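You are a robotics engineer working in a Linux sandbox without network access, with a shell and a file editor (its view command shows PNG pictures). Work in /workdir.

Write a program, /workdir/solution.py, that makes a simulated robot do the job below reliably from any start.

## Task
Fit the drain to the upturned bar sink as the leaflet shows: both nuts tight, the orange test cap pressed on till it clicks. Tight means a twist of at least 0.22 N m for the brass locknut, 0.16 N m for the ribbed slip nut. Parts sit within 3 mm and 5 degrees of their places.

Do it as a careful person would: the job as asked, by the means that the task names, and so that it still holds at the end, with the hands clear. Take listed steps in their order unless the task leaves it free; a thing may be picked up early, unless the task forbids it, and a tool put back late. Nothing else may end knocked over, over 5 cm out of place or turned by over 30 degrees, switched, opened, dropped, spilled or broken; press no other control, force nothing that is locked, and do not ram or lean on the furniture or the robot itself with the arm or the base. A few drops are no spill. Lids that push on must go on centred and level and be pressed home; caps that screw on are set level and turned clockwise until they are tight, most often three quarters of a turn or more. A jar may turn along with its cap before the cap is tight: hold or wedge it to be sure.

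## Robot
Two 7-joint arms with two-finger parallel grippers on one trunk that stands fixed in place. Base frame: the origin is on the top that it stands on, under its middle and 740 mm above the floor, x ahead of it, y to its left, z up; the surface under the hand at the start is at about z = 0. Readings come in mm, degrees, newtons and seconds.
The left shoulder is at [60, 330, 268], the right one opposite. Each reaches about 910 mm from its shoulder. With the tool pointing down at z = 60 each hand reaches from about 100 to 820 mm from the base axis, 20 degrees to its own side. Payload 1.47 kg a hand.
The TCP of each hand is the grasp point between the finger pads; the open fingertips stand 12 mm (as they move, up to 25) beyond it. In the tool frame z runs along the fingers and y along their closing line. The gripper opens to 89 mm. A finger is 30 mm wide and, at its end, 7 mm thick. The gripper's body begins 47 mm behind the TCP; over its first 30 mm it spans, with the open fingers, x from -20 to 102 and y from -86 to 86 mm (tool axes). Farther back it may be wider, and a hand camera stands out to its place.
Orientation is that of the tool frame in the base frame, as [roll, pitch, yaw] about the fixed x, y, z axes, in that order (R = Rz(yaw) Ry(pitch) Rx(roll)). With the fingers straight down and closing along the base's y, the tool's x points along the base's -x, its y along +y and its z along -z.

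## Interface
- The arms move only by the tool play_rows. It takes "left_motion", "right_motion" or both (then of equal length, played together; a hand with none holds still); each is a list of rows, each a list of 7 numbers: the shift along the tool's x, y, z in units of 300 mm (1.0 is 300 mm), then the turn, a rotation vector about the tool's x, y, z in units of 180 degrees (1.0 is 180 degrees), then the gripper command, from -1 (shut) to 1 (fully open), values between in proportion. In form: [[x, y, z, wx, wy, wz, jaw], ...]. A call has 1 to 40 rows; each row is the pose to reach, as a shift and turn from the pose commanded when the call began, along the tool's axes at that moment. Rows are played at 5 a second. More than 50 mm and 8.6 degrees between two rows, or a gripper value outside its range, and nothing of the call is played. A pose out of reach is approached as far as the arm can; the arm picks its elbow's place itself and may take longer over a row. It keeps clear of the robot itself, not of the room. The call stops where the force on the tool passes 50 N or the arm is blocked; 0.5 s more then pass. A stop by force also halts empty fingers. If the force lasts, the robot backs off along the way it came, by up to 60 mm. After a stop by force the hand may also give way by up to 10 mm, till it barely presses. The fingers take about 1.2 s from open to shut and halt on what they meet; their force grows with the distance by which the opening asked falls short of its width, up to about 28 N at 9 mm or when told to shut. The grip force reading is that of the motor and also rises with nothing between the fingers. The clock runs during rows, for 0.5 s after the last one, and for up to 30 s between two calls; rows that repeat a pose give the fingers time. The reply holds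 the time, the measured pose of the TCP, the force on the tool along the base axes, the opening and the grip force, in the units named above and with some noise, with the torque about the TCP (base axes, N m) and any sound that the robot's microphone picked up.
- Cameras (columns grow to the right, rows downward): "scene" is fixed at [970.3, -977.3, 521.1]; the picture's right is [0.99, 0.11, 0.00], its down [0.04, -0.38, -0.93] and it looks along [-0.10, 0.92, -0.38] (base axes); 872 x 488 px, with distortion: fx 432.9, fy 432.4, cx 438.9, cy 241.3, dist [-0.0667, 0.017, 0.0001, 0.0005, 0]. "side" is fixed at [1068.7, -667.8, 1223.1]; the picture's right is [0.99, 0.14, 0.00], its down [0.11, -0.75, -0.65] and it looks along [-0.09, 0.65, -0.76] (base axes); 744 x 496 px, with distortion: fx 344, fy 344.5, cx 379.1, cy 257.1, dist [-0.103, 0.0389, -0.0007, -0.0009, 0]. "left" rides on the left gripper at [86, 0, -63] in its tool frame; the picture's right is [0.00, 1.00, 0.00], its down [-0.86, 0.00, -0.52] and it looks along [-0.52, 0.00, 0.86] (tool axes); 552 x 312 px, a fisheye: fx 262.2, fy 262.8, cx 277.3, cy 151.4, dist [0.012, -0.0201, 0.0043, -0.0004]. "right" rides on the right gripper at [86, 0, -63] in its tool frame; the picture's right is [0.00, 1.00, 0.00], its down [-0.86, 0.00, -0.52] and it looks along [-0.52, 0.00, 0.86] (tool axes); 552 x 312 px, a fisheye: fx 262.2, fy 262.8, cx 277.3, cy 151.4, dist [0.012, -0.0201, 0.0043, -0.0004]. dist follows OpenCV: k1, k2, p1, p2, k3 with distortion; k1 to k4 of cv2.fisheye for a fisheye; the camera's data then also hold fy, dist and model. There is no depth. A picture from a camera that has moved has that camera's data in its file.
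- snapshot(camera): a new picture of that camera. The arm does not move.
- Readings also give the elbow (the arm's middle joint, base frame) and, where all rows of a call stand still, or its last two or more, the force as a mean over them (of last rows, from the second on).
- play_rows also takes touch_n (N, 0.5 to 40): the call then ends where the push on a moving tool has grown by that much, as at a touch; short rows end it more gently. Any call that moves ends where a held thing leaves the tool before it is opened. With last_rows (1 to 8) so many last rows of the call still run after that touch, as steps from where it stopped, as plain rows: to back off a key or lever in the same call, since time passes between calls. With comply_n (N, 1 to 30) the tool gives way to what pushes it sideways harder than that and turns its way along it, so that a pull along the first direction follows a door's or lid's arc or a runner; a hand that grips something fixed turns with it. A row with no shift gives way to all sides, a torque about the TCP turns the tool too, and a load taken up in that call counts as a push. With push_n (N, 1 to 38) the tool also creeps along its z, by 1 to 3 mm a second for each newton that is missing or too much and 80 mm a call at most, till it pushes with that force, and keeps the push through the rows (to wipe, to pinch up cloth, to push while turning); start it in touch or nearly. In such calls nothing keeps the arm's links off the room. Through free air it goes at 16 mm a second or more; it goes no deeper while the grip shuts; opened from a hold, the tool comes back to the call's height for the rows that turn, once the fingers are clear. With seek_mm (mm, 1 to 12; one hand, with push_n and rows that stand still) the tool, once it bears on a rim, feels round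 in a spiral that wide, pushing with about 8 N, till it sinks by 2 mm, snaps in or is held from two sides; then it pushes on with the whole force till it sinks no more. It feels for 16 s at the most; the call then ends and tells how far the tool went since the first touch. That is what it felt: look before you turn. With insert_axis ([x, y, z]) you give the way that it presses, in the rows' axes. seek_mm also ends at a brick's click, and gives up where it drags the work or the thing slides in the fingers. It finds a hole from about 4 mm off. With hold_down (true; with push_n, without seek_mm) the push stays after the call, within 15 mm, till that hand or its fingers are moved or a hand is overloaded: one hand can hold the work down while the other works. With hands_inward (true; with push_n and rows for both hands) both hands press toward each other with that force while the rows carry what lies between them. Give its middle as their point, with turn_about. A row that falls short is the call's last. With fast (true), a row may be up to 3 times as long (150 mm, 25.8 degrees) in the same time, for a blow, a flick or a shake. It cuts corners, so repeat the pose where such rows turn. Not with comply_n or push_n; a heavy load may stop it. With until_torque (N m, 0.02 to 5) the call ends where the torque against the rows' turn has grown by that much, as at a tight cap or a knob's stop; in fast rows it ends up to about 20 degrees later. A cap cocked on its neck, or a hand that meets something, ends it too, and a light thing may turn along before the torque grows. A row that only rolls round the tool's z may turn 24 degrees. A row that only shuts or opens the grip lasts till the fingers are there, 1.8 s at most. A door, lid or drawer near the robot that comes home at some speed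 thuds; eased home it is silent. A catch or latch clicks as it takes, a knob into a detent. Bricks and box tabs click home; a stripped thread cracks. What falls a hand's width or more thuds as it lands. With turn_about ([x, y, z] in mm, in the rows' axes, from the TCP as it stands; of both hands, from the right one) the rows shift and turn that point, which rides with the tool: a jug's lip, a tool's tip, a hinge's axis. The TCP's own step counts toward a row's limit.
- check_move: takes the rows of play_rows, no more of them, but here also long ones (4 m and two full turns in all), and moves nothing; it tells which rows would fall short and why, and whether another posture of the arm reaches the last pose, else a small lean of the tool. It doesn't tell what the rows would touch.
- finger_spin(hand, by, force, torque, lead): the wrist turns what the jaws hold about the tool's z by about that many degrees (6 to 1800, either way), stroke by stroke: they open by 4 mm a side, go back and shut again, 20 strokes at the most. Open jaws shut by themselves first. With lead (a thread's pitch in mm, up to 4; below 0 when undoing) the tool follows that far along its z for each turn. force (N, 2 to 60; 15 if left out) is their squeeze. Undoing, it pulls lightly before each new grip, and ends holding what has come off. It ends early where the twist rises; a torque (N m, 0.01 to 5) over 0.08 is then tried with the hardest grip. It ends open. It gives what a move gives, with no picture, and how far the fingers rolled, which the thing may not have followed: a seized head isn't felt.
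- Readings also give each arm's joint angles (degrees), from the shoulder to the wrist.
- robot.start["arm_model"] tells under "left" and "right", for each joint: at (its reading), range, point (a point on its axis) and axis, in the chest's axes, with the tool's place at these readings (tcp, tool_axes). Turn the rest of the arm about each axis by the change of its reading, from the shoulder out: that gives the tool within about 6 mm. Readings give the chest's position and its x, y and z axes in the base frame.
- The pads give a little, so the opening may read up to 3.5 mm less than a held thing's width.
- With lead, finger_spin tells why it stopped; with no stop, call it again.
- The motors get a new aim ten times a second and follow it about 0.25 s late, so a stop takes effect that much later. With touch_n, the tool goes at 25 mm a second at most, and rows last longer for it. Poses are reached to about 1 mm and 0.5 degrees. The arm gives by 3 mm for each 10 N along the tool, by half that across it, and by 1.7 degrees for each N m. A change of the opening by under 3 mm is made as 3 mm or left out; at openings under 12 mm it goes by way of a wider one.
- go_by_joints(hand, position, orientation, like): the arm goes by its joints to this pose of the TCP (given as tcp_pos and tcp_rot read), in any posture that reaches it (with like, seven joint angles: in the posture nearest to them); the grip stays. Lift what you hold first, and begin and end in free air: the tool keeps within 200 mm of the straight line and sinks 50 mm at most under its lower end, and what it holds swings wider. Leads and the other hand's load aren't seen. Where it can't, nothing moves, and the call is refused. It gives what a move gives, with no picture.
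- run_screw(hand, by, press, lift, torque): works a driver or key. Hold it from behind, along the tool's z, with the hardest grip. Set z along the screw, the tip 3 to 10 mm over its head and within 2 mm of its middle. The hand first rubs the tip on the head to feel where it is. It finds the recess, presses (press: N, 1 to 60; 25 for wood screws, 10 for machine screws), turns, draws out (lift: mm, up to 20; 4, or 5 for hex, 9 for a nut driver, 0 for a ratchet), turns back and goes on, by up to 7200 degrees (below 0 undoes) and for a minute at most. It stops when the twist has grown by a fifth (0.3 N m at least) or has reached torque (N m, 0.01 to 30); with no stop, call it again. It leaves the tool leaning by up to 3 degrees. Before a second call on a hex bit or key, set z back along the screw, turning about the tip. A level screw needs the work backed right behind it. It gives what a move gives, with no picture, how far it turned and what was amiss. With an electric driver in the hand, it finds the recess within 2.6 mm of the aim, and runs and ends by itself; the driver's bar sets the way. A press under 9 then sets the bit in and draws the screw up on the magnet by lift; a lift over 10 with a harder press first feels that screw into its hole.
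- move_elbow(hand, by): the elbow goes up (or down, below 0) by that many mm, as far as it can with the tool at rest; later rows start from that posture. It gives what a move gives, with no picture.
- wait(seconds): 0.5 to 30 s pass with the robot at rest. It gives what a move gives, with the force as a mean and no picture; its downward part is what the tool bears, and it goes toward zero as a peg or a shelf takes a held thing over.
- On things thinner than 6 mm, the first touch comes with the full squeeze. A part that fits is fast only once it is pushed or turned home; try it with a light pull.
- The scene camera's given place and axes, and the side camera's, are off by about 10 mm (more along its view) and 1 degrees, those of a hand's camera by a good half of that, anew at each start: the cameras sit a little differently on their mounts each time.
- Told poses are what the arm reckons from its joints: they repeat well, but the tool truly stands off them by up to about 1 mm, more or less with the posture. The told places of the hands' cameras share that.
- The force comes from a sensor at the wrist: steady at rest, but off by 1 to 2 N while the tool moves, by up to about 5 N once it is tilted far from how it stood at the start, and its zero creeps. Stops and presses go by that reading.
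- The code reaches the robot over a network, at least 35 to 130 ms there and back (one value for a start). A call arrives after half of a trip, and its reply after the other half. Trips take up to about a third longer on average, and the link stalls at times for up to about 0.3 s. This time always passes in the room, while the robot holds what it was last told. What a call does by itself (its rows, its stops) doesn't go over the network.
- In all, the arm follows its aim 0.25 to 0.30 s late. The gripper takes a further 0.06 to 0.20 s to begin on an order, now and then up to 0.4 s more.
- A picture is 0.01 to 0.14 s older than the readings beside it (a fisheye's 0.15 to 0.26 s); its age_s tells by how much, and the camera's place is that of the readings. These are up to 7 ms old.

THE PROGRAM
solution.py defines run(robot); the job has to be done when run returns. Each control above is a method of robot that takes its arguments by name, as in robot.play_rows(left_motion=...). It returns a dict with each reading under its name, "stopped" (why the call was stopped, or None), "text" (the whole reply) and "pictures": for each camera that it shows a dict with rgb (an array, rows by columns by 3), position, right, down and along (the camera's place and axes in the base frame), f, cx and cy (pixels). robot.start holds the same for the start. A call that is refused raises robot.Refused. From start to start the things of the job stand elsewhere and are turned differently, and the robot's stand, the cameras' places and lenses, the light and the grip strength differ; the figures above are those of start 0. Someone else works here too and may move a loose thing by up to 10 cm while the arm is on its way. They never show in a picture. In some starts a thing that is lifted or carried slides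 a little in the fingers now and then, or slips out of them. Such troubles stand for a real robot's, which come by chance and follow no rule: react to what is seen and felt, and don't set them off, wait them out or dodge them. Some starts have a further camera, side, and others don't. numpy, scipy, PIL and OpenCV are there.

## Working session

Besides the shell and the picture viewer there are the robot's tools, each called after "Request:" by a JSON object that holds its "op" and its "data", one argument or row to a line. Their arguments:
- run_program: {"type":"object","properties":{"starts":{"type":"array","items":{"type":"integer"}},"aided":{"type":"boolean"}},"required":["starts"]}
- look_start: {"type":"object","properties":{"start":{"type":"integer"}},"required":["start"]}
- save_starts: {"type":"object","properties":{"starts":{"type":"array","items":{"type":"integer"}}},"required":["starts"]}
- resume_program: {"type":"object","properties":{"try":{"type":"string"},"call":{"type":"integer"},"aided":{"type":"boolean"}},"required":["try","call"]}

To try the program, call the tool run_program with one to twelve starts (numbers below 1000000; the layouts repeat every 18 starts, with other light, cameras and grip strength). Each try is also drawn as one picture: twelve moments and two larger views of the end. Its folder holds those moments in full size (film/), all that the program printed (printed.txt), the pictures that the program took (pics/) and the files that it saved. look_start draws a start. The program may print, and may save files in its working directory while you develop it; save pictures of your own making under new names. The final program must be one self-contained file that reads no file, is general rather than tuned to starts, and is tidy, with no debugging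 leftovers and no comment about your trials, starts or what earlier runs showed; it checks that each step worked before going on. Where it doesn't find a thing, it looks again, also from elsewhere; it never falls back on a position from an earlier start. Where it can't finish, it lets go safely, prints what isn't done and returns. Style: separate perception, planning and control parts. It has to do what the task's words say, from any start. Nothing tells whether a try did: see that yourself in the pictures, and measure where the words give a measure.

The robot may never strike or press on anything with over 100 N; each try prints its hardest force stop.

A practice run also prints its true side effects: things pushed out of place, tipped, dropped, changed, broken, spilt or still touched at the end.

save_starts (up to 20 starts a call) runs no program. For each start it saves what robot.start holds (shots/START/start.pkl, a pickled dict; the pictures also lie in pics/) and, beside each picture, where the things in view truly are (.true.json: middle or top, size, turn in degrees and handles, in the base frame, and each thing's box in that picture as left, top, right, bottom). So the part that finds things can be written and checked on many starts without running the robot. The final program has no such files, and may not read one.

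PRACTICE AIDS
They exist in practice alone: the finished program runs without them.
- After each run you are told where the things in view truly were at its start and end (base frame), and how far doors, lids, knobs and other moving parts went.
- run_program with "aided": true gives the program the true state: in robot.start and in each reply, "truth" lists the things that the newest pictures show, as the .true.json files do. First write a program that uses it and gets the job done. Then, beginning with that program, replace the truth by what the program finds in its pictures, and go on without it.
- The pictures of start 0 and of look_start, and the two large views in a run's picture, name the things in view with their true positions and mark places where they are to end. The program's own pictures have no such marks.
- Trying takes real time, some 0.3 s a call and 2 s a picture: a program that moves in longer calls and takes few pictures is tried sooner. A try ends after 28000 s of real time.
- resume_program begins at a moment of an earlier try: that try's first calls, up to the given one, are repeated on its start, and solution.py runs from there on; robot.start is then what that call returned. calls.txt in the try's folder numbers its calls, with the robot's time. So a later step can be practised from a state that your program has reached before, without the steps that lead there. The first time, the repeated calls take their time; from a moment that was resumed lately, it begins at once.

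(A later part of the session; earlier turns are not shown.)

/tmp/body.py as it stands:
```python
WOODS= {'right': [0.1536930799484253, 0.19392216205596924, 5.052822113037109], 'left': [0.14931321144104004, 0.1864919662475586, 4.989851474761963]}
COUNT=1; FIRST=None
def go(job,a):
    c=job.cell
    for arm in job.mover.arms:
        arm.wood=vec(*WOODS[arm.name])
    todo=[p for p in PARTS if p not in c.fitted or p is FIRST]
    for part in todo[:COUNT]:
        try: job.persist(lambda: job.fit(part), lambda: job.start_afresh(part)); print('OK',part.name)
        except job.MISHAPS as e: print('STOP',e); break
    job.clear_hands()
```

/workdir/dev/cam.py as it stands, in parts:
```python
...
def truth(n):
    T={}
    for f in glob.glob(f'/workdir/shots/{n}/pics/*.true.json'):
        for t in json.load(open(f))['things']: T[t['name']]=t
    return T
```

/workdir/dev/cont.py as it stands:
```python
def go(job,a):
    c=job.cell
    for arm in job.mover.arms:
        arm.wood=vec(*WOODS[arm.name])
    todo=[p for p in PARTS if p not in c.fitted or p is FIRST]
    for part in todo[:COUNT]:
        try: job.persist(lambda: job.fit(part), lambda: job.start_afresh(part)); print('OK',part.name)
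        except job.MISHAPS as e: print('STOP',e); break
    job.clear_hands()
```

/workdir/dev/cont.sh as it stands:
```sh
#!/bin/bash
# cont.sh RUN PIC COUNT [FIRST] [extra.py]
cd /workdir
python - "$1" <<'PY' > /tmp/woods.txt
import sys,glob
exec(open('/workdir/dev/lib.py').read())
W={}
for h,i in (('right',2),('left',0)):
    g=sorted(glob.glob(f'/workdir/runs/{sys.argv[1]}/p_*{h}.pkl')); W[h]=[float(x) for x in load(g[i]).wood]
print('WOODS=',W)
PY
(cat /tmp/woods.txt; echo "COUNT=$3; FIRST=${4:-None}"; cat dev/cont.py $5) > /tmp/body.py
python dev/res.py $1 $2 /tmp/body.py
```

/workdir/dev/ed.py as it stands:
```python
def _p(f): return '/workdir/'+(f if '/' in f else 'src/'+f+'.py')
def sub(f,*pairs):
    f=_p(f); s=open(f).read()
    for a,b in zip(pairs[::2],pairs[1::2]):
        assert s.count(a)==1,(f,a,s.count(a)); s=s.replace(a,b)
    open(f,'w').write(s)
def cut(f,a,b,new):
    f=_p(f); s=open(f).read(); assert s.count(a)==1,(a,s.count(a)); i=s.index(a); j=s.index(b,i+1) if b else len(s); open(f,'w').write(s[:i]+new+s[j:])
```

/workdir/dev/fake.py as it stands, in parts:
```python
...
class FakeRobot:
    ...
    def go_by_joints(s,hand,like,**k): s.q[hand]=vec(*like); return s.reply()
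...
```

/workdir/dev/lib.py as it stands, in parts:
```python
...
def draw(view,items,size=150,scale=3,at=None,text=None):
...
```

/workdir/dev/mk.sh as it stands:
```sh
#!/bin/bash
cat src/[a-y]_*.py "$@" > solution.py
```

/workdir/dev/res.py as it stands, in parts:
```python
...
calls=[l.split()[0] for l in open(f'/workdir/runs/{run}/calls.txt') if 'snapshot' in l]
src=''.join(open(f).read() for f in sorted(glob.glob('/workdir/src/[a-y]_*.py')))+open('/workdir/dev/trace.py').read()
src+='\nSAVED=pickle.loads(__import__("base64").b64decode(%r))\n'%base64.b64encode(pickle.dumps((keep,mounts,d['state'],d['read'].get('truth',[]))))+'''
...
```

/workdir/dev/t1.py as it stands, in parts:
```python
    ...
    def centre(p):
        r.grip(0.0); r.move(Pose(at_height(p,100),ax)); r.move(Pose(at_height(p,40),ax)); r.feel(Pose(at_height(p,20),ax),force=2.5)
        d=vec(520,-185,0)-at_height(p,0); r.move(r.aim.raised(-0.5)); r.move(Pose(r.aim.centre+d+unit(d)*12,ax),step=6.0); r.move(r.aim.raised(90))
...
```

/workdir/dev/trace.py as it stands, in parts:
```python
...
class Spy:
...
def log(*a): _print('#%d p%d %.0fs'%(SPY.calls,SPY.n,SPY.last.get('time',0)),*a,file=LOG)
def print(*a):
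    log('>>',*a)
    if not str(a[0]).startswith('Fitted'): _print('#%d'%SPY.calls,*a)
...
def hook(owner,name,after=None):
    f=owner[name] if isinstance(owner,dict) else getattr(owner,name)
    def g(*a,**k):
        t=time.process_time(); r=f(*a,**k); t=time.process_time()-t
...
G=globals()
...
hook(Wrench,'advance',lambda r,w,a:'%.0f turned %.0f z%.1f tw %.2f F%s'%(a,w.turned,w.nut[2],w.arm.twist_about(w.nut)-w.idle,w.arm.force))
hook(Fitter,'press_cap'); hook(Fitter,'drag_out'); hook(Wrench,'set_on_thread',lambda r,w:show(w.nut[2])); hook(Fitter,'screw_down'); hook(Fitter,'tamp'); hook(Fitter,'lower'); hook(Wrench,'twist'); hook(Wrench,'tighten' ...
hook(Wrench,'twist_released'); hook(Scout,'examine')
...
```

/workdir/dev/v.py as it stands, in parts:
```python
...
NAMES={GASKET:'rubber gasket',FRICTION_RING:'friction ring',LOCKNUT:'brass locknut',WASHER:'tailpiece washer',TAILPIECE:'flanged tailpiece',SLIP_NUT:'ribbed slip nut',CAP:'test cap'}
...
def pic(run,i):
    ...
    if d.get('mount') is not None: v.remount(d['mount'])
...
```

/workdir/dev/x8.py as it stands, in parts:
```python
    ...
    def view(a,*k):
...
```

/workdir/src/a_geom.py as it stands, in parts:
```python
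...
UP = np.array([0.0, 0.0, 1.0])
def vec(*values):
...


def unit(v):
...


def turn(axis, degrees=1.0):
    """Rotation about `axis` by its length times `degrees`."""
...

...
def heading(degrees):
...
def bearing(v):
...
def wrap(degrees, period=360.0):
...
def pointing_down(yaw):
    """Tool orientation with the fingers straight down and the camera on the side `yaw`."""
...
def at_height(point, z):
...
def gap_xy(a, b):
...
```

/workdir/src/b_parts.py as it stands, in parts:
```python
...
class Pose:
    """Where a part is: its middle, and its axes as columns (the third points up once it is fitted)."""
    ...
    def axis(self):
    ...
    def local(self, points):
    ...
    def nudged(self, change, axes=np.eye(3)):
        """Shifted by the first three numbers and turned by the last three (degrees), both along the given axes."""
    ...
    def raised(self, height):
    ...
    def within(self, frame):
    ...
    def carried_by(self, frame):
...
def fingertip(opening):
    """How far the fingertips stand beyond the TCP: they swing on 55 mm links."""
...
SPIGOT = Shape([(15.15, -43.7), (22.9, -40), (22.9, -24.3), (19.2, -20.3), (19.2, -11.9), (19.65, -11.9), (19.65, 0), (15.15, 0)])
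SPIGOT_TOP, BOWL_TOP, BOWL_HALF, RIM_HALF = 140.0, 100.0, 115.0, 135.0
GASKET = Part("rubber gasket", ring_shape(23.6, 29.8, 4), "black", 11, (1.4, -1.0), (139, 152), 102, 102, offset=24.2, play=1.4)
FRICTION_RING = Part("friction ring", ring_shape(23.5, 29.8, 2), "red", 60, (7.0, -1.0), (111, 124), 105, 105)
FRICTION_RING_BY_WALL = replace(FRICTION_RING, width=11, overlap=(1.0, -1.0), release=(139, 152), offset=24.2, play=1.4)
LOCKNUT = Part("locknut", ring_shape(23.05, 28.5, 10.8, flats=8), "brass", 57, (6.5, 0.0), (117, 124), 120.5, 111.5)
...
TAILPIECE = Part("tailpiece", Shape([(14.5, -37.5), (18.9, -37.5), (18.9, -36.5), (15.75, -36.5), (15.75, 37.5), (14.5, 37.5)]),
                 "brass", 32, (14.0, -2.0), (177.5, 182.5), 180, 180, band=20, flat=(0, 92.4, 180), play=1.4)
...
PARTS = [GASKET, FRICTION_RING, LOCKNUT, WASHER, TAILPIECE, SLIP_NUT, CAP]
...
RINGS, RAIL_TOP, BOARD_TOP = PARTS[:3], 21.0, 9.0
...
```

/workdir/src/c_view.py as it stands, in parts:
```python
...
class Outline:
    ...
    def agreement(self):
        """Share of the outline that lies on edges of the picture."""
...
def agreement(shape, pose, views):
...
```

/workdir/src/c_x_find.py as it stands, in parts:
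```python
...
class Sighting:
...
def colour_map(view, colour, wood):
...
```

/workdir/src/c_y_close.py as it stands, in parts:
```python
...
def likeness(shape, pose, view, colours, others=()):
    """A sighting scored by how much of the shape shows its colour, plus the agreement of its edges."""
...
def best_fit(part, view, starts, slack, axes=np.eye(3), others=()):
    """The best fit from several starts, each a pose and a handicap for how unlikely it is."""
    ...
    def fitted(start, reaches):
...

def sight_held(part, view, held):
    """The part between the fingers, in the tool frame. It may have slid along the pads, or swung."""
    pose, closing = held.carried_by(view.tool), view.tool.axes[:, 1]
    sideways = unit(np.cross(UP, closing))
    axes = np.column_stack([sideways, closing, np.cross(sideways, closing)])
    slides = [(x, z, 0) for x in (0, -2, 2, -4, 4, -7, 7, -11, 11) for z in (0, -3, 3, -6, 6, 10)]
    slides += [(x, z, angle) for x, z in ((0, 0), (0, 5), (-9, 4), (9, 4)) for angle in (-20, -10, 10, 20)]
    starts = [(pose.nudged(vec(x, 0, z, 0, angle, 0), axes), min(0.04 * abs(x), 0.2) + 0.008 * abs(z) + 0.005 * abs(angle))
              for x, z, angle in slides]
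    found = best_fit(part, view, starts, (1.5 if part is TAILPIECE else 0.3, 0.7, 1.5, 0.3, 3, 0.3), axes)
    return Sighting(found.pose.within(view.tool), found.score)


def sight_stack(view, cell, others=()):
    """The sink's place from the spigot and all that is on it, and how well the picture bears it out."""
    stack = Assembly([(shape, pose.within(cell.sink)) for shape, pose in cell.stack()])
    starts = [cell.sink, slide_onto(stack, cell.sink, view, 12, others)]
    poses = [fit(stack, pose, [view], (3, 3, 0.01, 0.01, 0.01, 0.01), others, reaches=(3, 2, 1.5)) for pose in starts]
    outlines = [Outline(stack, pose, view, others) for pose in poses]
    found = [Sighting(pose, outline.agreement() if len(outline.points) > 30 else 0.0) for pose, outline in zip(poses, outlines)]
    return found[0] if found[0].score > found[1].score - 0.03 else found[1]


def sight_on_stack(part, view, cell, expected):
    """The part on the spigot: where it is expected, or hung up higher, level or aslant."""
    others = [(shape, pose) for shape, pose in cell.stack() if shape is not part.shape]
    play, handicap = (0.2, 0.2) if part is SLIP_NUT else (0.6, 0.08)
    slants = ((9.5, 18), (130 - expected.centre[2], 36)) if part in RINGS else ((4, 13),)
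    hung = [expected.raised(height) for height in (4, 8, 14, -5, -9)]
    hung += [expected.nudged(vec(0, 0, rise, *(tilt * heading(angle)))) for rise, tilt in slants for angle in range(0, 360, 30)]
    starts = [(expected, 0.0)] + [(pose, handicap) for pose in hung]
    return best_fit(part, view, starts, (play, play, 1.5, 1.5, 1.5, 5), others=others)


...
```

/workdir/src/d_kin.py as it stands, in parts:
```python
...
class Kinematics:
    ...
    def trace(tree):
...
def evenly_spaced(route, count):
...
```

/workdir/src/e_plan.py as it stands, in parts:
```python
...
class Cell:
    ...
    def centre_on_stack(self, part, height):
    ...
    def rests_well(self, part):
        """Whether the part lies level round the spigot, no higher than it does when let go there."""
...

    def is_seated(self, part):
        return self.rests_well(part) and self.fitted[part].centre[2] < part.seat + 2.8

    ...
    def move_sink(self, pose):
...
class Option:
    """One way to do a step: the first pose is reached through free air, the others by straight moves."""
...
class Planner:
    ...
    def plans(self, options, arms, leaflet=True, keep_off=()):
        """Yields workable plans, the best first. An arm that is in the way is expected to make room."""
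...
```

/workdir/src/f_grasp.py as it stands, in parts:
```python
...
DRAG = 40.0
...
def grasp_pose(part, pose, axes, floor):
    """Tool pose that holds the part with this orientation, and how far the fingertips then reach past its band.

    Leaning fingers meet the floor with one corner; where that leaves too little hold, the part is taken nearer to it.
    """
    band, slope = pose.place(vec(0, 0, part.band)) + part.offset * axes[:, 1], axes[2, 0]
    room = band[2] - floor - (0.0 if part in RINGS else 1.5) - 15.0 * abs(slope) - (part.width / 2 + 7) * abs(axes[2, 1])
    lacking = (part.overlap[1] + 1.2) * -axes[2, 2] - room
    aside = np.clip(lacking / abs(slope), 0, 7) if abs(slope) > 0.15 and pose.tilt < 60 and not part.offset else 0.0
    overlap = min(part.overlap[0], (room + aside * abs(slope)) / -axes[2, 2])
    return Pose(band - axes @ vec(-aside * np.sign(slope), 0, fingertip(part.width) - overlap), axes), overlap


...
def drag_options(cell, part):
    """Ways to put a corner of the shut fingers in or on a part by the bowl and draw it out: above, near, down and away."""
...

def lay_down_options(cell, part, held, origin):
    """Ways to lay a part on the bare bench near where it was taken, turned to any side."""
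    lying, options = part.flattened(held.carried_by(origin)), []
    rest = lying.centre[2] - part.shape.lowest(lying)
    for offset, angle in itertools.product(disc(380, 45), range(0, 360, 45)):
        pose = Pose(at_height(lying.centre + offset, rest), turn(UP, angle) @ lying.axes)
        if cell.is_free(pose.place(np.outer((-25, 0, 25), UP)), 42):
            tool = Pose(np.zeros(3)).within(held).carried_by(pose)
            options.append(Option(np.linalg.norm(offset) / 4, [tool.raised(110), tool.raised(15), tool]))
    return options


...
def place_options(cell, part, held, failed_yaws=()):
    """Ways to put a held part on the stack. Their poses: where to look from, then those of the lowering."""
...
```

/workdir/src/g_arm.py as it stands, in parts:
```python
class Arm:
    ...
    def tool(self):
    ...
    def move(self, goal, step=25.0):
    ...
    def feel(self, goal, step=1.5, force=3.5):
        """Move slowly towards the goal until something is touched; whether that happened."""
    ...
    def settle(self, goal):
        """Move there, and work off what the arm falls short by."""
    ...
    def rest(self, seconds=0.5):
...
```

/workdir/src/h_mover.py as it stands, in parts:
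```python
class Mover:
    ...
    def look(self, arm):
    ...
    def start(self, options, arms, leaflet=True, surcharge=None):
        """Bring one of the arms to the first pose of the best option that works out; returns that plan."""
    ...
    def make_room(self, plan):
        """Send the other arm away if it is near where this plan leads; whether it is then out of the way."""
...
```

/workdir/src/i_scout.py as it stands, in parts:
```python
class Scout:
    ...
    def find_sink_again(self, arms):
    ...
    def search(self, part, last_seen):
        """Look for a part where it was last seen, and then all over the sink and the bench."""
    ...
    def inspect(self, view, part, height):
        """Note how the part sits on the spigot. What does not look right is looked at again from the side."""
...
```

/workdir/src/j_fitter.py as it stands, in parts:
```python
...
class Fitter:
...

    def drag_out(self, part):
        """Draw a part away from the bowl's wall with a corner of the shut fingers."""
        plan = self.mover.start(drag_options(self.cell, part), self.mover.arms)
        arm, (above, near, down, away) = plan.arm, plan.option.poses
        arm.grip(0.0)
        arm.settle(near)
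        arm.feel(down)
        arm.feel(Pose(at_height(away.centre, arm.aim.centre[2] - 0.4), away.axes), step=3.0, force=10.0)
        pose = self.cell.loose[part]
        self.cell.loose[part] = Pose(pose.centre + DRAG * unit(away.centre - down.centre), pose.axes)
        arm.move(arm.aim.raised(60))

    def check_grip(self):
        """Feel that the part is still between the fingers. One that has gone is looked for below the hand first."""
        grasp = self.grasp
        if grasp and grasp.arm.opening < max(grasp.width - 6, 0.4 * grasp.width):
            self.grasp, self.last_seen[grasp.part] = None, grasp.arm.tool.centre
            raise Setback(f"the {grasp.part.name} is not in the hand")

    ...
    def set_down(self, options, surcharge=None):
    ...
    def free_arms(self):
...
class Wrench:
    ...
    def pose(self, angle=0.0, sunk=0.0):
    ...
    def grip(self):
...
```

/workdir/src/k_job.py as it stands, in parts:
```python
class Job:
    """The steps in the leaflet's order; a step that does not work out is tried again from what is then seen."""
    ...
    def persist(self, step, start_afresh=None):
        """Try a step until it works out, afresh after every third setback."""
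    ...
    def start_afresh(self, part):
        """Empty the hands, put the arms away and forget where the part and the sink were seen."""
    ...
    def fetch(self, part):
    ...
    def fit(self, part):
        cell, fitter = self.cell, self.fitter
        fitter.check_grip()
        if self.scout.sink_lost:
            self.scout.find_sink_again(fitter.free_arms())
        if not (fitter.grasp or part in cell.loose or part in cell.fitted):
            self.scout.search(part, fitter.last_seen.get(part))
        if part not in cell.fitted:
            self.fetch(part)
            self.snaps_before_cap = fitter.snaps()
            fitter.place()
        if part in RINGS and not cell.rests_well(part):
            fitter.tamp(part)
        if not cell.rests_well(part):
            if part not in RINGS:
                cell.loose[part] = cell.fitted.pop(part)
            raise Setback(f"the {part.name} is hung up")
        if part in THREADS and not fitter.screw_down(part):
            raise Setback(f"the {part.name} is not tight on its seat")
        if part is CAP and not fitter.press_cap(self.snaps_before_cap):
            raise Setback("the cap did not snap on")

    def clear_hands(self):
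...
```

View /workdir/pics/m.png

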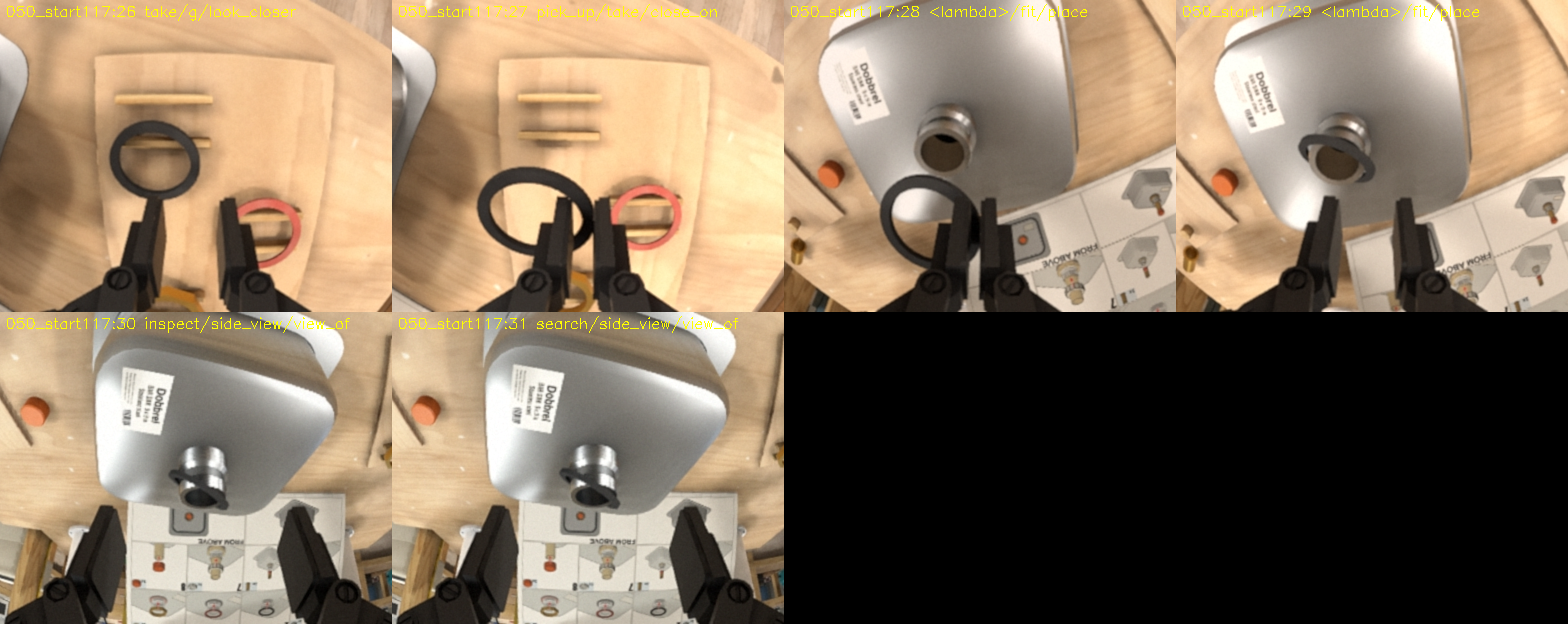

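```bash
cd /workdir; cat dev/slides.py | head -30; cat > /tmp/h1.py <<'EOF'
exec(open('/workdir/dev/v.py').read())
v=pic('050_start117',28); part,held=v.held
t=v.truth[NAMES[part]]; print(t, v.tool.local(vec(*t['centre'])))
col=colour_map(v,part.colour,v.wood)
for a in (-19,19):
    p=Pose(vec(*t['centre']),turn(v.tool.axes[:,1],a)@held.carried_by(v.tool).axes)
    q=fit(part.shape,p,[v],(1,1,1,2,2,2)); print(a,likeness(part.shape,p,v,col).score,likeness(part.shape,q,v,col).score,q.within(v.tool).centre,q.within(v.tool).axis*57)
t0=time.time(); s=sight_held(part,v,held); print(s.score,s.pose.centre,s.pose.axis*57,time.time()-t0)
EOF
python /tmp/h1.py; grep -h "sight_held" runs/04[4-9]_*/log.txt runs/05*/log.txt | wc -l
```

```text
import glob,re,sys
import numpy as np
for d in sorted(glob.glob('/workdir/runs/0[2-9]*')):
    try: L=open(d+'/log.txt').read().split('\n')
    except: continue
    out=[]
    for l in L:
        m=re.search(r'(p\d+) .*sight_held (.*?) from \[([^\]]*)\] ax(\S+) to \[([^\]]*)\] .*s=(\S+) ax(\S+)',l)
        if m:
            a=np.array(m[3].split(),float); b=np.array(m[5].split(),float)
            if np.linalg.norm(a-b)>2.8: out.append('%s %s %s ax%+.0f s%s'%(m[1],m[2][-6:],(b-a).round(1),float(m[7])-float(m[4]),m[6]))
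        if 'not in the hand' in l or 'left the tool' in l: out.append(l[:140])
    if out: print(d[-11:]); print('   '+'\n   '.join(out[:9]))
{'name': 'rubber gasket', 'centre': [486.0, 39.0, 196.0], 'size': [60.0, 60.0, 4.0], 'yaw': 74.0, 'tilt': 19, 'foot_top_z': [182.0, 211.0]} [-12.37 -25.73  29.56]
-19 1.0025735778806335 1.126879247620396 [-12.03 -25.94  30.04] [ 18.81  -1.12 -53.8 ]
19 0.7407766223275589 0.7882062487432562 [-12.23 -25.34  29.97] [-18.8   -0.44 -53.81]
1.185049867884126 [ -7.44 -22.8   28.04] [  3.59   0.27 -56.89] 0.620805025100708
203
```

```bash
cd /workdir; cat >> /tmp/h1.py <<'EOF'
p=Pose(vec(*t['centre']),turn(v.tool.axes[:,1],-19)@held.carried_by(v.tool).axes); q=fit(part.shape,p,[v],(1,1,1,2,2,2))
print('agree',agreement(part.shape,q,[v]),agreement(part.shape,s.pose.carried_by(v.tool),[v]),v.wood)
ims=[draw(v,[(part.shape,q)],150,3),draw(v,[(part.shape,s.pose.carried_by(v.tool))],150,3,at=q.centre)]
w=pic('050_start117',28); w.image=np.dstack([col*255]*3); ims.append(draw(w,[(part.shape,q)],150,3))
cv2.imwrite('/workdir/pics/m.png',np.hstack(ims)[...,::-1])
EOF
python /tmp/h1.py | tail -1
```

```text
agree 0.31720444817810456 0.26637045170446866 [0.2  0.25 5.25]
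```

View /workdir/pics/m.png

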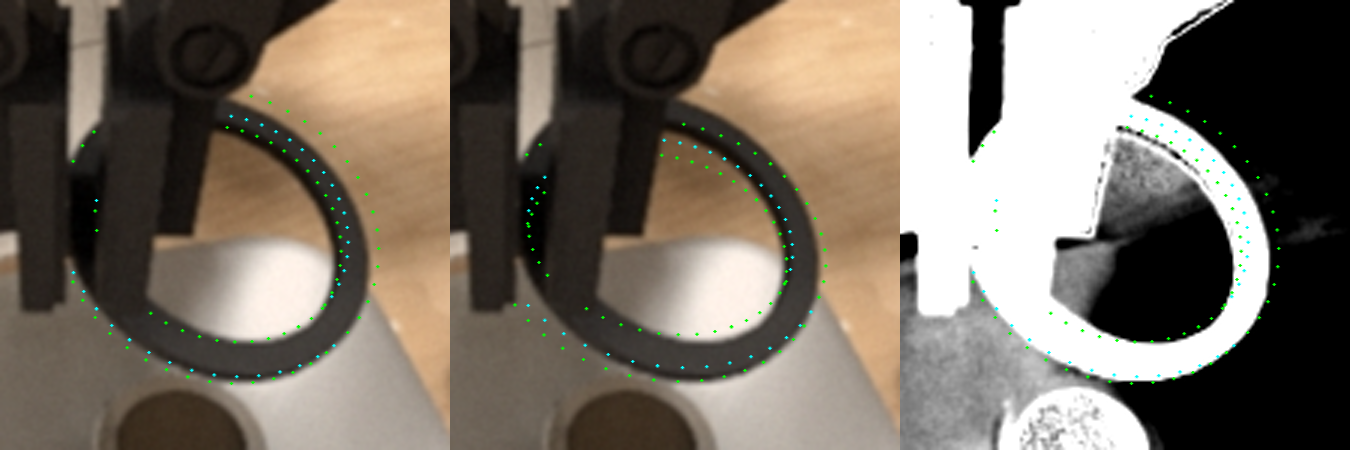

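```bash
cd /workdir; cat > /tmp/h2.py <<'EOF'
exec(open('/workdir/dev/v.py').read())
v=pic('050_start117',28); part,held=v.held
t=v.truth[NAMES[part]]; col=colour_map(v,part.colour,v.wood); R=[]
for a in range(0,360,20):
    p=Pose(vec(*t['centre']),turn(heading(a),19))
    q=fit(part.shape,p,[v],(1,1,1,3,3,2)); R.append((likeness(part.shape,q,v,col).score,a,q))
for s,a,q in sorted(R,key=lambda r:-r[0])[:3]: print(s,a,q.within(v.tool).centre,q.within(v.tool).axis*57)
print(v.opening, pic('050_start117',27).opening, fingertip(v.opening))
EOF
python /tmp/h2.py; python dev/slides.py | tail -60 | cut -c1-150
```

```text
1.809947948206256 100 [-11.76 -25.99  30.01] [ 15.07 -11.36 -53.78]
1.8064883502354316 80 [-11.99 -26.06  30.26] [ 15.12 -10.75 -53.9 ]
1.7995948905167323 120 [-11.57 -25.95  29.79] [ 14.85 -11.65 -53.79]
6.0 10.8 24.671747731346578
37_start107
   #63 p12 93s    stopped play_rows stopped in row 1 (left hand): the held thing left the tool; the commanded pose is now the measured one
   #63 p12 93s    text play_rows ['stopped in row 1 (left hand): the held thing left the tool; the commanded pose is now the measured one']
037_start92
   p23 ocknut [ 0.  -0.8  6.2] ax+2 s1.58
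   p24 ocknut [0.1 1.5 2.7] ax+1 s1.67
037_start95
   p51 st cap [-1.9 -0.2 -4.4] ax+1 s1.46
037_start97
   #145 p20 204s    stopped go_by_joints stopped (right hand): the held thing left the tool; the commanded pose is now the measured one
   #145 p20 204s    text go_by_joints ['heard: thud', 'stopped (right hand): the held thing left the tool; the commanded pose is now the measur
   #145 p20 204s >> Setback: the right arm was stopped: stopped (right hand): the held thing left the tool; the commanded pose is now the measu
   #145 p20 204s >> Setback: the friction ring is not in the hand.
043_start97
   #22 p2 372s    stopped play_rows stopped in row 5 (right hand): the held thing left the tool; the commanded pose is now the measured one
   #22 p2 372s    text play_rows ['stopped in row 5 (right hand): the held thing left the tool; the commanded pose is now the measured one']
044_start97
   #25 p3 375s    stopped play_rows stopped in row 1 (right hand): the held thing left the tool; the commanded pose is now the measured one
   #25 p3 375s    text play_rows ['stopped in row 1 (right hand): the held thing left the tool; the commanded pose is now the measured one']
   #51 p6 407s    stopped play_rows stopped in row 1 (right hand): the held thing left the tool; the commanded pose is now the measured one
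   #51 p6 407s    text play_rows ['stopped in row 1 (right hand): the held thing left the tool; the commanded pose is now the measured one']
   #76 p9 441s    stopped play_rows stopped in row 4 (right hand): the held thing left the tool; the commanded pose is now the measured one
   #76 p9 441s    text play_rows ['stopped in row 4 (right hand): the held thing left the tool; the commanded pose is now the measured one']
   #92 p11 458s    stopped play_rows stopped in row 1 (right hand): the held thing left the tool; the commanded pose is now the measured one
   #92 p11 458s    text play_rows ['stopped in row 1 (right hand): the held thing left the tool; the commanded pose is now the measured one']
045_start97
   #27 p3 376s    stopped play_rows stopped in row 4 (right hand): the held thing left the tool; the commanded pose is now the measured one
   #27 p3 376s    text play_rows ['stopped in row 4 (right hand): the held thing left the tool; the commanded pose is now the measured one']
   #45 p5 395s    stopped play_rows stopped in row 5 (right hand): the held thing left the tool; the commanded pose is now the measured one
   #45 p5 395s    text play_rows ['stopped in row 5 (right hand): the held thing left the tool; the commanded pose is now the measured one']
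   #60 p7 411s    stopped play_rows stopped in row 5 (right hand): the held thing left the tool; the commanded pose is now the measured one
   #60 p7 411s    text play_rows ['stopped in row 5 (right hand): the held thing left the tool; the commanded pose is now the measured one']
   #93 p11 447s    stopped play_rows stopped in row 4 (right hand): the held thing left the tool; the commanded pose is now the measured one
   #93 p11 447s    text play_rows ['stopped in row 4 (right hand): the held thing left the tool; the commanded pose is now the measured one']
   #111 p13 464s    stopped play_rows stopped in row 3 (right hand): the held thing left the tool; the commanded pose is now the measured one
50_start108
   p24 ocknut [-0.1  0.7  6. ] ax+0 s1.63
50_start109
   #293 p30 446s    stopped go_by_joints stopped (left hand): the held thing left the tool; the commanded pose is now the measured one
   #293 p30 446s    text go_by_joints ['heard: thud', 'stopped (left hand): the held thing left the tool; the commanded pose is now the measure
   #293 p30 446s >> Setback: the left arm was stopped: stopped (left hand): the held thing left the tool; the commanded pose is now the measure
   #293 p30 446s >> Setback: the tailpiece washer is not in the hand.
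50_start111
   p38 lpiece [-1.5  0.1  4.4] ax+1 s1.49
50_start114
   p41 lpiece [0.1 0.7 3.1] ax-2 s1.58
50_start116
   p25 ocknut [ 0.2 -0.1  4.8] ax+0 s1.76
   p34 washer [ 0.  -0.1 -4.1] ax+5 s1.32
   p42 washer [-0.1  0.2  7.2] ax-0 s1.19
   p55 washer [ 0.1 -0.2  3.3] ax+1 s1.45
50_start117
   #109 p12 150s    stopped play_rows stopped in row 3 (right hand): the held thing left the tool; the commanded pose is now the measured one
   #109 p12 150s    text play_rows ['stopped in row 3 (right hand): the held thing left the tool; the commanded pose is now the measured one']
   #109 p12 150s >> Setback: the right arm was stopped: stopped in row 3 (right hand): the held thing left the tool; the commanded pose is now 
   #109 p12 150s >> Setback: the rubber gasket is not in the hand.
   p16 gasket [0.  0.1 5.1] ax+11 s0.37
   p28 gasket [-4.   0.5  0.2] ax+2 s1.05
50_start119
   p61 lpiece [-3.4 -0.6  1.7] ax+2 s1.70
```

```bash
cd /workdir; sed -n '/#10[0-9] /p' runs/050_start117/log.txt | cut -c1-200; cat > /tmp/e5.py <<'EOF'
exec(open('/workdir/dev/ed.py').read())
cut('c_y_close','def sight_held(','def sight_stack','''def sight_held(part, view, held):
    """The part between the fingers, in the tool frame. It may have slid along the pads or swung, and a ring may droop."""
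    pose, closing = held.carried_by(view.tool), view.tool.axes[:, 1]
    sideways = unit(np.cross(UP, closing))
    axes = np.column_stack([sideways, closing, np.cross(sideways, closing)])
    slides = [(x, z, 0, 0) for x in (0, -2, 2, -4, 4, -7, 7, -11, 11) for z in (0, -3, 3, -6, 6, 10)]
    slides += [(x, z, 0, angle) for x, z in ((0, 0), (0, 5), (-9, 4), (9, 4)) for angle in (-20, -10, 10, 20)]
    slides += [(x, 6, droop, angle) for x in (0, -10, 10) for droop in (-12, 12) for angle in (0, -15, 15) if part.offset]
    starts = [(pose.nudged(vec(x, 0, z, droop, angle, 0), axes), min(0.04 * abs(x), 0.2) + 0.008 * abs(z) + 0.005 * np.hypot(droop, angle))
              for x, z, droop, angle in slides]
    found = best_fit(part, view, starts, (1.5 if part is TAILPIECE else 0.3, 0.7, 1.5, 1.0 if part.offset else 0.3, 3, 0.3), axes)
    return Sighting(found.pose.within(view.tool), found.score)


''')
sub('c_y_close','''    slants = ((9.5, 18), (130 - expected.centre[2], 36)) if part in RINGS else ((4, 13),)
    hung = [expected.raised(height) for height in (4, 8, 14, -5, -9)]
    hung += [expected.nudged(vec(0, 0, rise, *(tilt * heading(angle)))) for rise, tilt in slants for angle in range(0, 360, 30)]
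''','''    to_top = SPIGOT_TOP - expected.centre[2]
    slants = ((0, 9.5, 18), (5, to_top - 9, 36), (7, to_top - 3, 20), (8, to_top + 2, 0)) if part in RINGS else ((0, 4, 13),)
    hung = [expected.raised(height) for height in (4, 8, 14, -5, -9)]
    hung += [expected.nudged(np.concatenate([off * heading(angle - 90) + rise * UP, tilt * heading(angle)]))
             for off, rise, tilt in slants for angle in range(0, 360, 30)]
''')
sub('f_grasp','''    room = band[2] - floor - (0.0 if part in RINGS else 1.5) - 15.0 * abs(slope) - (part.width / 2 + 7) * abs(axes[2, 1])
''','''    corner = 15.0 * abs(slope) + (part.width / 2 + 7) * abs(axes[2, 1])
    room = band[2] - corner - floor - (0.6 if part.offset else 0.0 if part in RINGS else 1.5)
''')
sub('b_parts','"black", 11, (1.4, -1.0)','"black", 11, (6.0, -1.0)','overlap=(1.0, -1.0)','overlap=(6.0, -1.0)')
EOF
python /tmp/e5.py; cat > /tmp/h3.py <<'EOF'
exec(open('/workdir/dev/v.py').read())
v=pic('050_start117',28); part,held=v.held
s=sight_held(part,v,held); print(s.score,s.pose.centre,s.pose.axis*57)
for i in (29,30,31):
    v=pic('050_start117',i); c=v.cell; c.centre_on_stack(GASKET,102); c.move_sink(sight_stack(v,c).pose)
    s=sight_on_stack(GASKET,v,c,c.fitted[GASKET]); print(i,round(s.score,2),s.pose.centre,s.pose.tilt,bearing(s.pose.axis),v.truth['rubber gasket']['centre'],c.sink.centre)
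    col=colour_map(v,'black',v.wood); R=[]
    for a in range(0,360,20):
        q=fit(GASKET.shape,Pose(vec(*v.truth['rubber gasket']['centre']),turn(heading(a),36)),[v],(1,1,1,3,3,2),[(SPIGOT,c.sink)]); R.append((likeness(GASKET.shape,q,v,col,[(SPIGOT,c.sink)]).score,a,q))
    s,a,q=max(R,key=lambda r:r[0]); print('   best',round(s,2),q.centre,q.tilt,bearing(q.axis))
EOF
python /tmp/h3.py
```

```text
#100 p12 135s sight_again rubber gasket [ 579.2 -246.2   23. ] t0.0 y0 s=1.57| err [ 0.2 -1.2 -0. ] t0 y108.0 
#100 p12 135s look_closer [ 578.9 -246.4   23. ] t0.0 y0 
#100 p12 135s rail_bearing 107 
#100 p12 135s nearby_grasp opt c9 [ 554.7 -247.3   46.5] t180.0 y-88 
#102 p12 140s feel False right [ 554.7 -247.5   46.1] F[0.1 0.  0.6] w26.0 short 0.5 
#106 p12 146s feel True right [ 542.5 -248.2   45.3] F[-0.3  0.1  0.3] w16.8 short 4.3 
#109 p12 150s    stopped play_rows stopped in row 3 (right hand): the held thing left the tool; the commanded pose is now the measured one
#109 p12 150s    text play_rows ['stopped in row 3 (right hand): the held thing left the tool; the commanded pose is now the measured one']
#109 p12 150s >> Setback: the right arm was stopped: stopped in row 3 (right hand): the held thing left the tool; the commanded pose is now the measured one.
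#109 p12 150s >> Setback: the rubber gasket is not in the hand.
1.6938134188732645 [-10.41 -25.08  28.36] [ 13.98 -11.3  -54.09]
29 1.6 [494.49  34.34 130.26] 36.40274955858056 119.4786010889545 [494.0, 35.0, 131.0] [497.16  30.33 140.  ]
   best 1.61 [494.36  34.28 130.38] 36.31559730109035 118.81773660557157
30 1.55 [493.47  35.16 130.44] 35.94938502483539 120.80979254143341 [494.0, 35.0, 131.0] [495.94  30.92 140.  ]
   best 1.54 [494.08  34.94 130.78] 36.41411426126795 122.13882725254896
31 1.54 [492.96  35.4  130.45] 35.99694630982896 120.70999157945438 [494.0, 35.0, 131.0] [495.44  31.31 140.  ]
   best 1.5 [493.99  35.05 130.92] 36.756242638128015 123.09861033230382
```

```bash
cd /workdir; cat > /tmp/e6.py <<'EOF'
exec(open('/workdir/dev/ed.py').read())
sub('f_grasp','''def lay_down_options(''','''def shove_options(cell, part):
    """Ways to put the shut fingers in a ring that lies on the spigot's top and push it to the middle: as for dragging."""
    ring, options = cell.fitted[part].centre, []
    way, height = unit(at_height(cell.sink.centre - ring, 0)), SPIGOT_TOP + 1.2 + fingertip(0)
    for angle in (0, 180, 25, -25, 155, -155):
        axes = pointing_down(bearing(way) + angle)
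        down, across = (Pose(at_height(point, height), axes) for point in (ring - 4 * way, cell.sink.centre + 10 * way))
        options.append(Option(0.4 * abs(wrap(angle, 180)), [down.raised(70), down.raised(15), down, across]))
    return options


def lay_down_options(''')
cut('j_fitter','    def drag_out(','    def check_grip','''    def sweep(self, options, dip=0.0):
        """Set the shut fingers down, draw them along and lift them off; returns the arm and the way they went."""
        plan = self.mover.start(options, self.mover.arms)
        arm, (above, near, down, away) = plan.arm, plan.option.poses
        arm.grip(0.0)
        arm.settle(near)
        arm.feel(down.within(near).carried_by(arm.aim))
        arm.feel(Pose(at_height(away.centre, arm.aim.centre[2] - dip), away.axes), step=3.0, force=10.0)
        arm.move(arm.aim.raised(60))
        return arm, unit(away.centre - down.centre)

    def drag_out(self, part):
        """Draw a part away from the bowl's wall with a corner of the shut fingers."""
        pose, (_, way) = self.cell.loose[part], self.sweep(drag_options(self.cell, part), dip=0.4)
        self.cell.loose[part] = Pose(pose.centre + DRAG * way, pose.axes)

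    def shove(self, part):
        """Push a ring that lies off the middle on the spigot's top till it drops over it."""
        arm, _ = self.sweep(shove_options(self.cell, part))
        arm.grip(75.0)
        self.scout.inspect(self.mover.look(arm), part, part.rest)

''')
sub('e_plan','''    def is_seated(self, part):''','''    def lies_on_top(self, part):
        """Whether a ring has not got round the spigot but lies on its top."""
        pose = self.fitted[part]
        return pose.centre[2] + part.shape.radius * np.hypot(*pose.axis[:2]) > SPIGOT_TOP and gap_xy(pose.centre, self.sink.centre) > 3

    def is_seated(self, part):''')
sub('k_job','''        if part in RINGS and not cell.rests_well(part):
''','''        if part in RINGS and cell.lies_on_top(part):
            fitter.shove(part)
        if part in RINGS and not cell.rests_well(part) and not cell.lies_on_top(part):
''')
sub('dev/trace.py',"hook(Fitter,'drag_out');","hook(Fitter,'drag_out'); hook(Fitter,'shove');")
EOF
python /tmp/e6.py; cat > /tmp/x.py <<'EOF'

_go=go
def go(job,a):
    for arm in job.mover.arms: arm.wood=vec(*WOODS[arm.name])
    job.cell.fitted.pop(GASKET,None); job.scout.inspect(job.mover.look(a),GASKET,102)
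    _go(job,a)
EOF
dev/cont.sh 050_start117 29 1 GASKET /tmp/x.py
```

```text
call 234
```

Request:
{"op": "resume_program", "data": {
  "try": "050_start117",
  "call": 234,
  "aided": true
}}

```text
start 117: the program ran to its end; ended at 355 s after 27 calls; force stops 0; side effects: none; picture: runs/052_start117/film.png
truly, at the start (base frame, mm): upturned bar sink middle [497.0, 30.0, 70.0], turned 165.0 degrees; rubber gasket middle [579.0, -245.0, 23.0], turned 108.0 degrees; friction ring middle [525.0, -336.0, 22.0], turned 108.0 degrees; tailpiece washer middle [624.0, 468.0, 6.0], turned -16.0 degrees; flanged tailpiece middle [393.0, 527.0, 17.0], turned 24.0 degrees; brass locknut middle [427.0, -295.0, 27.0], turned 108.0 degrees; ribbed slip nut middle [529.0, 482.0, 18.0], turned -94.0 degrees; test cap middle [494.0, 262.0, 10.0], turned -30.0 degrees; leaflet middle [197.0, -42.0, 133.0], turned 87.0 degrees; ring board middle [514.0, -303.0, 11.0], turned 108.0 degrees
truly, at the end (base frame, mm): upturned bar sink middle [497.0, 31.0, 70.0], turned 165.0 degrees; rubber gasket middle [497.0, 30.0, 102.0], turned 74.0 degrees; friction ring middle [525.0, -336.0, 22.0], turned 108.0 degrees; tailpiece washer middle [624.0, 468.0, 6.0], turned -16.0 degrees; flanged tailpiece middle [393.0, 527.0, 17.0], turned 24.0 degrees; brass locknut middle [427.0, -295.0, 27.0], turned 108.0 degrees; ribbed slip nut middle [529.0, 482.0, 18.0], turned -94.0 degrees; test cap middle [494.0, 262.0, 10.0], turned -30.0 degrees; pipe board middle [509.0, 399.0, 15.0], turned 94.0 degrees; ring board middle [514.0, -303.0, 11.0], turned 108.0 degrees
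#24 OK rubber gasket
```

```bash
cd /workdir; cat > dev/drops.py <<'EOF'

# ---- practice only: let go of each part somewhere on its way, to rehearse the recovery
ONLY=globals().get('ONLY') or PARTS
def where(job,part):
    t=SPY.T.get(NAMES[part]); c=vec(*t['centre']); l=job.cell.sink.local(c)
    return '%s t%s wall%.0f'%(c.astype(int),t['tilt'],np.abs(l[:2]).max()-BOWL_HALF)
def rehearse(job,part):
    f,cell,m=job.fitter,job.cell,job.mover; rng=np.random.default_rng(int(abs(cell.sink.centre[0])*1000)+SPY.calls)
    def get():
        f.check_grip()
        if job.scout.sink_lost: job.scout.find_sink_again(f.free_arms())
        if not (f.grasp or part in cell.loose or part in cell.fitted): job.scout.search(part,f.last_seen.get(part))
        if part not in cell.fitted: job.fetch(part)
    job.persist(get,lambda:job.start_afresh(part)); g=f.grasp; arm=g.arm
    plan=next(m.planner.plans(place_options(cell,part,g.held),[arm])); m.make_room(plan)
    route=evenly_spaced([arm.posture]+list(m.planner.route(arm,plan.posture)),21); k=rng.integers(1,21)
    for q in route[k%4 or 4:k+1:4]: arm.go_by_joints(q)
    at=arm.tool.centre; arm.grip(g.part.width+12); arm.rest(3.0); arm.grip(0.0); m.look(arm); n=SPY.calls; p0=SPY.n
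    SPY.r.snapshot; r=SPY.r.snapshot(camera='scene'); SPY.T.update({t['name']:t for t in r.get('truth',[]) or []})
    first=where(job,part); log('DROPPED',part.name,at,first); said=[]
    G['print']=lambda *a:(log('>>',*a),said.append(str(a[0])[9:].replace(part.name,'P')[:44]))
    try: job.persist(get,lambda:job.start_afresh(part)); res='on spigot' if part in cell.fitted else 'OK tilt %s/%.0f'%(SPY.T[NAMES[part]]['tilt'],f.grasp.held.carried_by(f.grasp.arm.tool).tilt)
    except job.MISHAPS as e: res='FAIL '+str(e)[:40]+' now '+where(job,part)
    _print(part.name[-7:],'p%d'%p0,'k%d z%.0f ->'%(k,at[2]),first,res,sorted(set(said[1:])) if 'FAIL' in res else len(said)-1)
    G['print']=lambda *a:log('>>',*a)
    if f.grasp: f.set_down(lay_down_options(cell,f.grasp.part,f.grasp.held,f.grasp.origin))
def run_(job):
    job.MOST_SETBACKS=5; G['print']=lambda *a:log('>>',*a)
    job.persist(job.scout.survey); job.persist(job.mover.unhook,job.scout.survey); job.persist(job.scout.calibrate_left,job.scout.survey)
    for part in ONLY:
        try: rehearse(job,part)
        except job.MISHAPS as e: _print('rehearsal broke',part.name,e); job.clear_hands()
Job.run=run_
EOF
dev/mk.sh dev/trace.py dev/drops.py
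```

```text
(no output)
```

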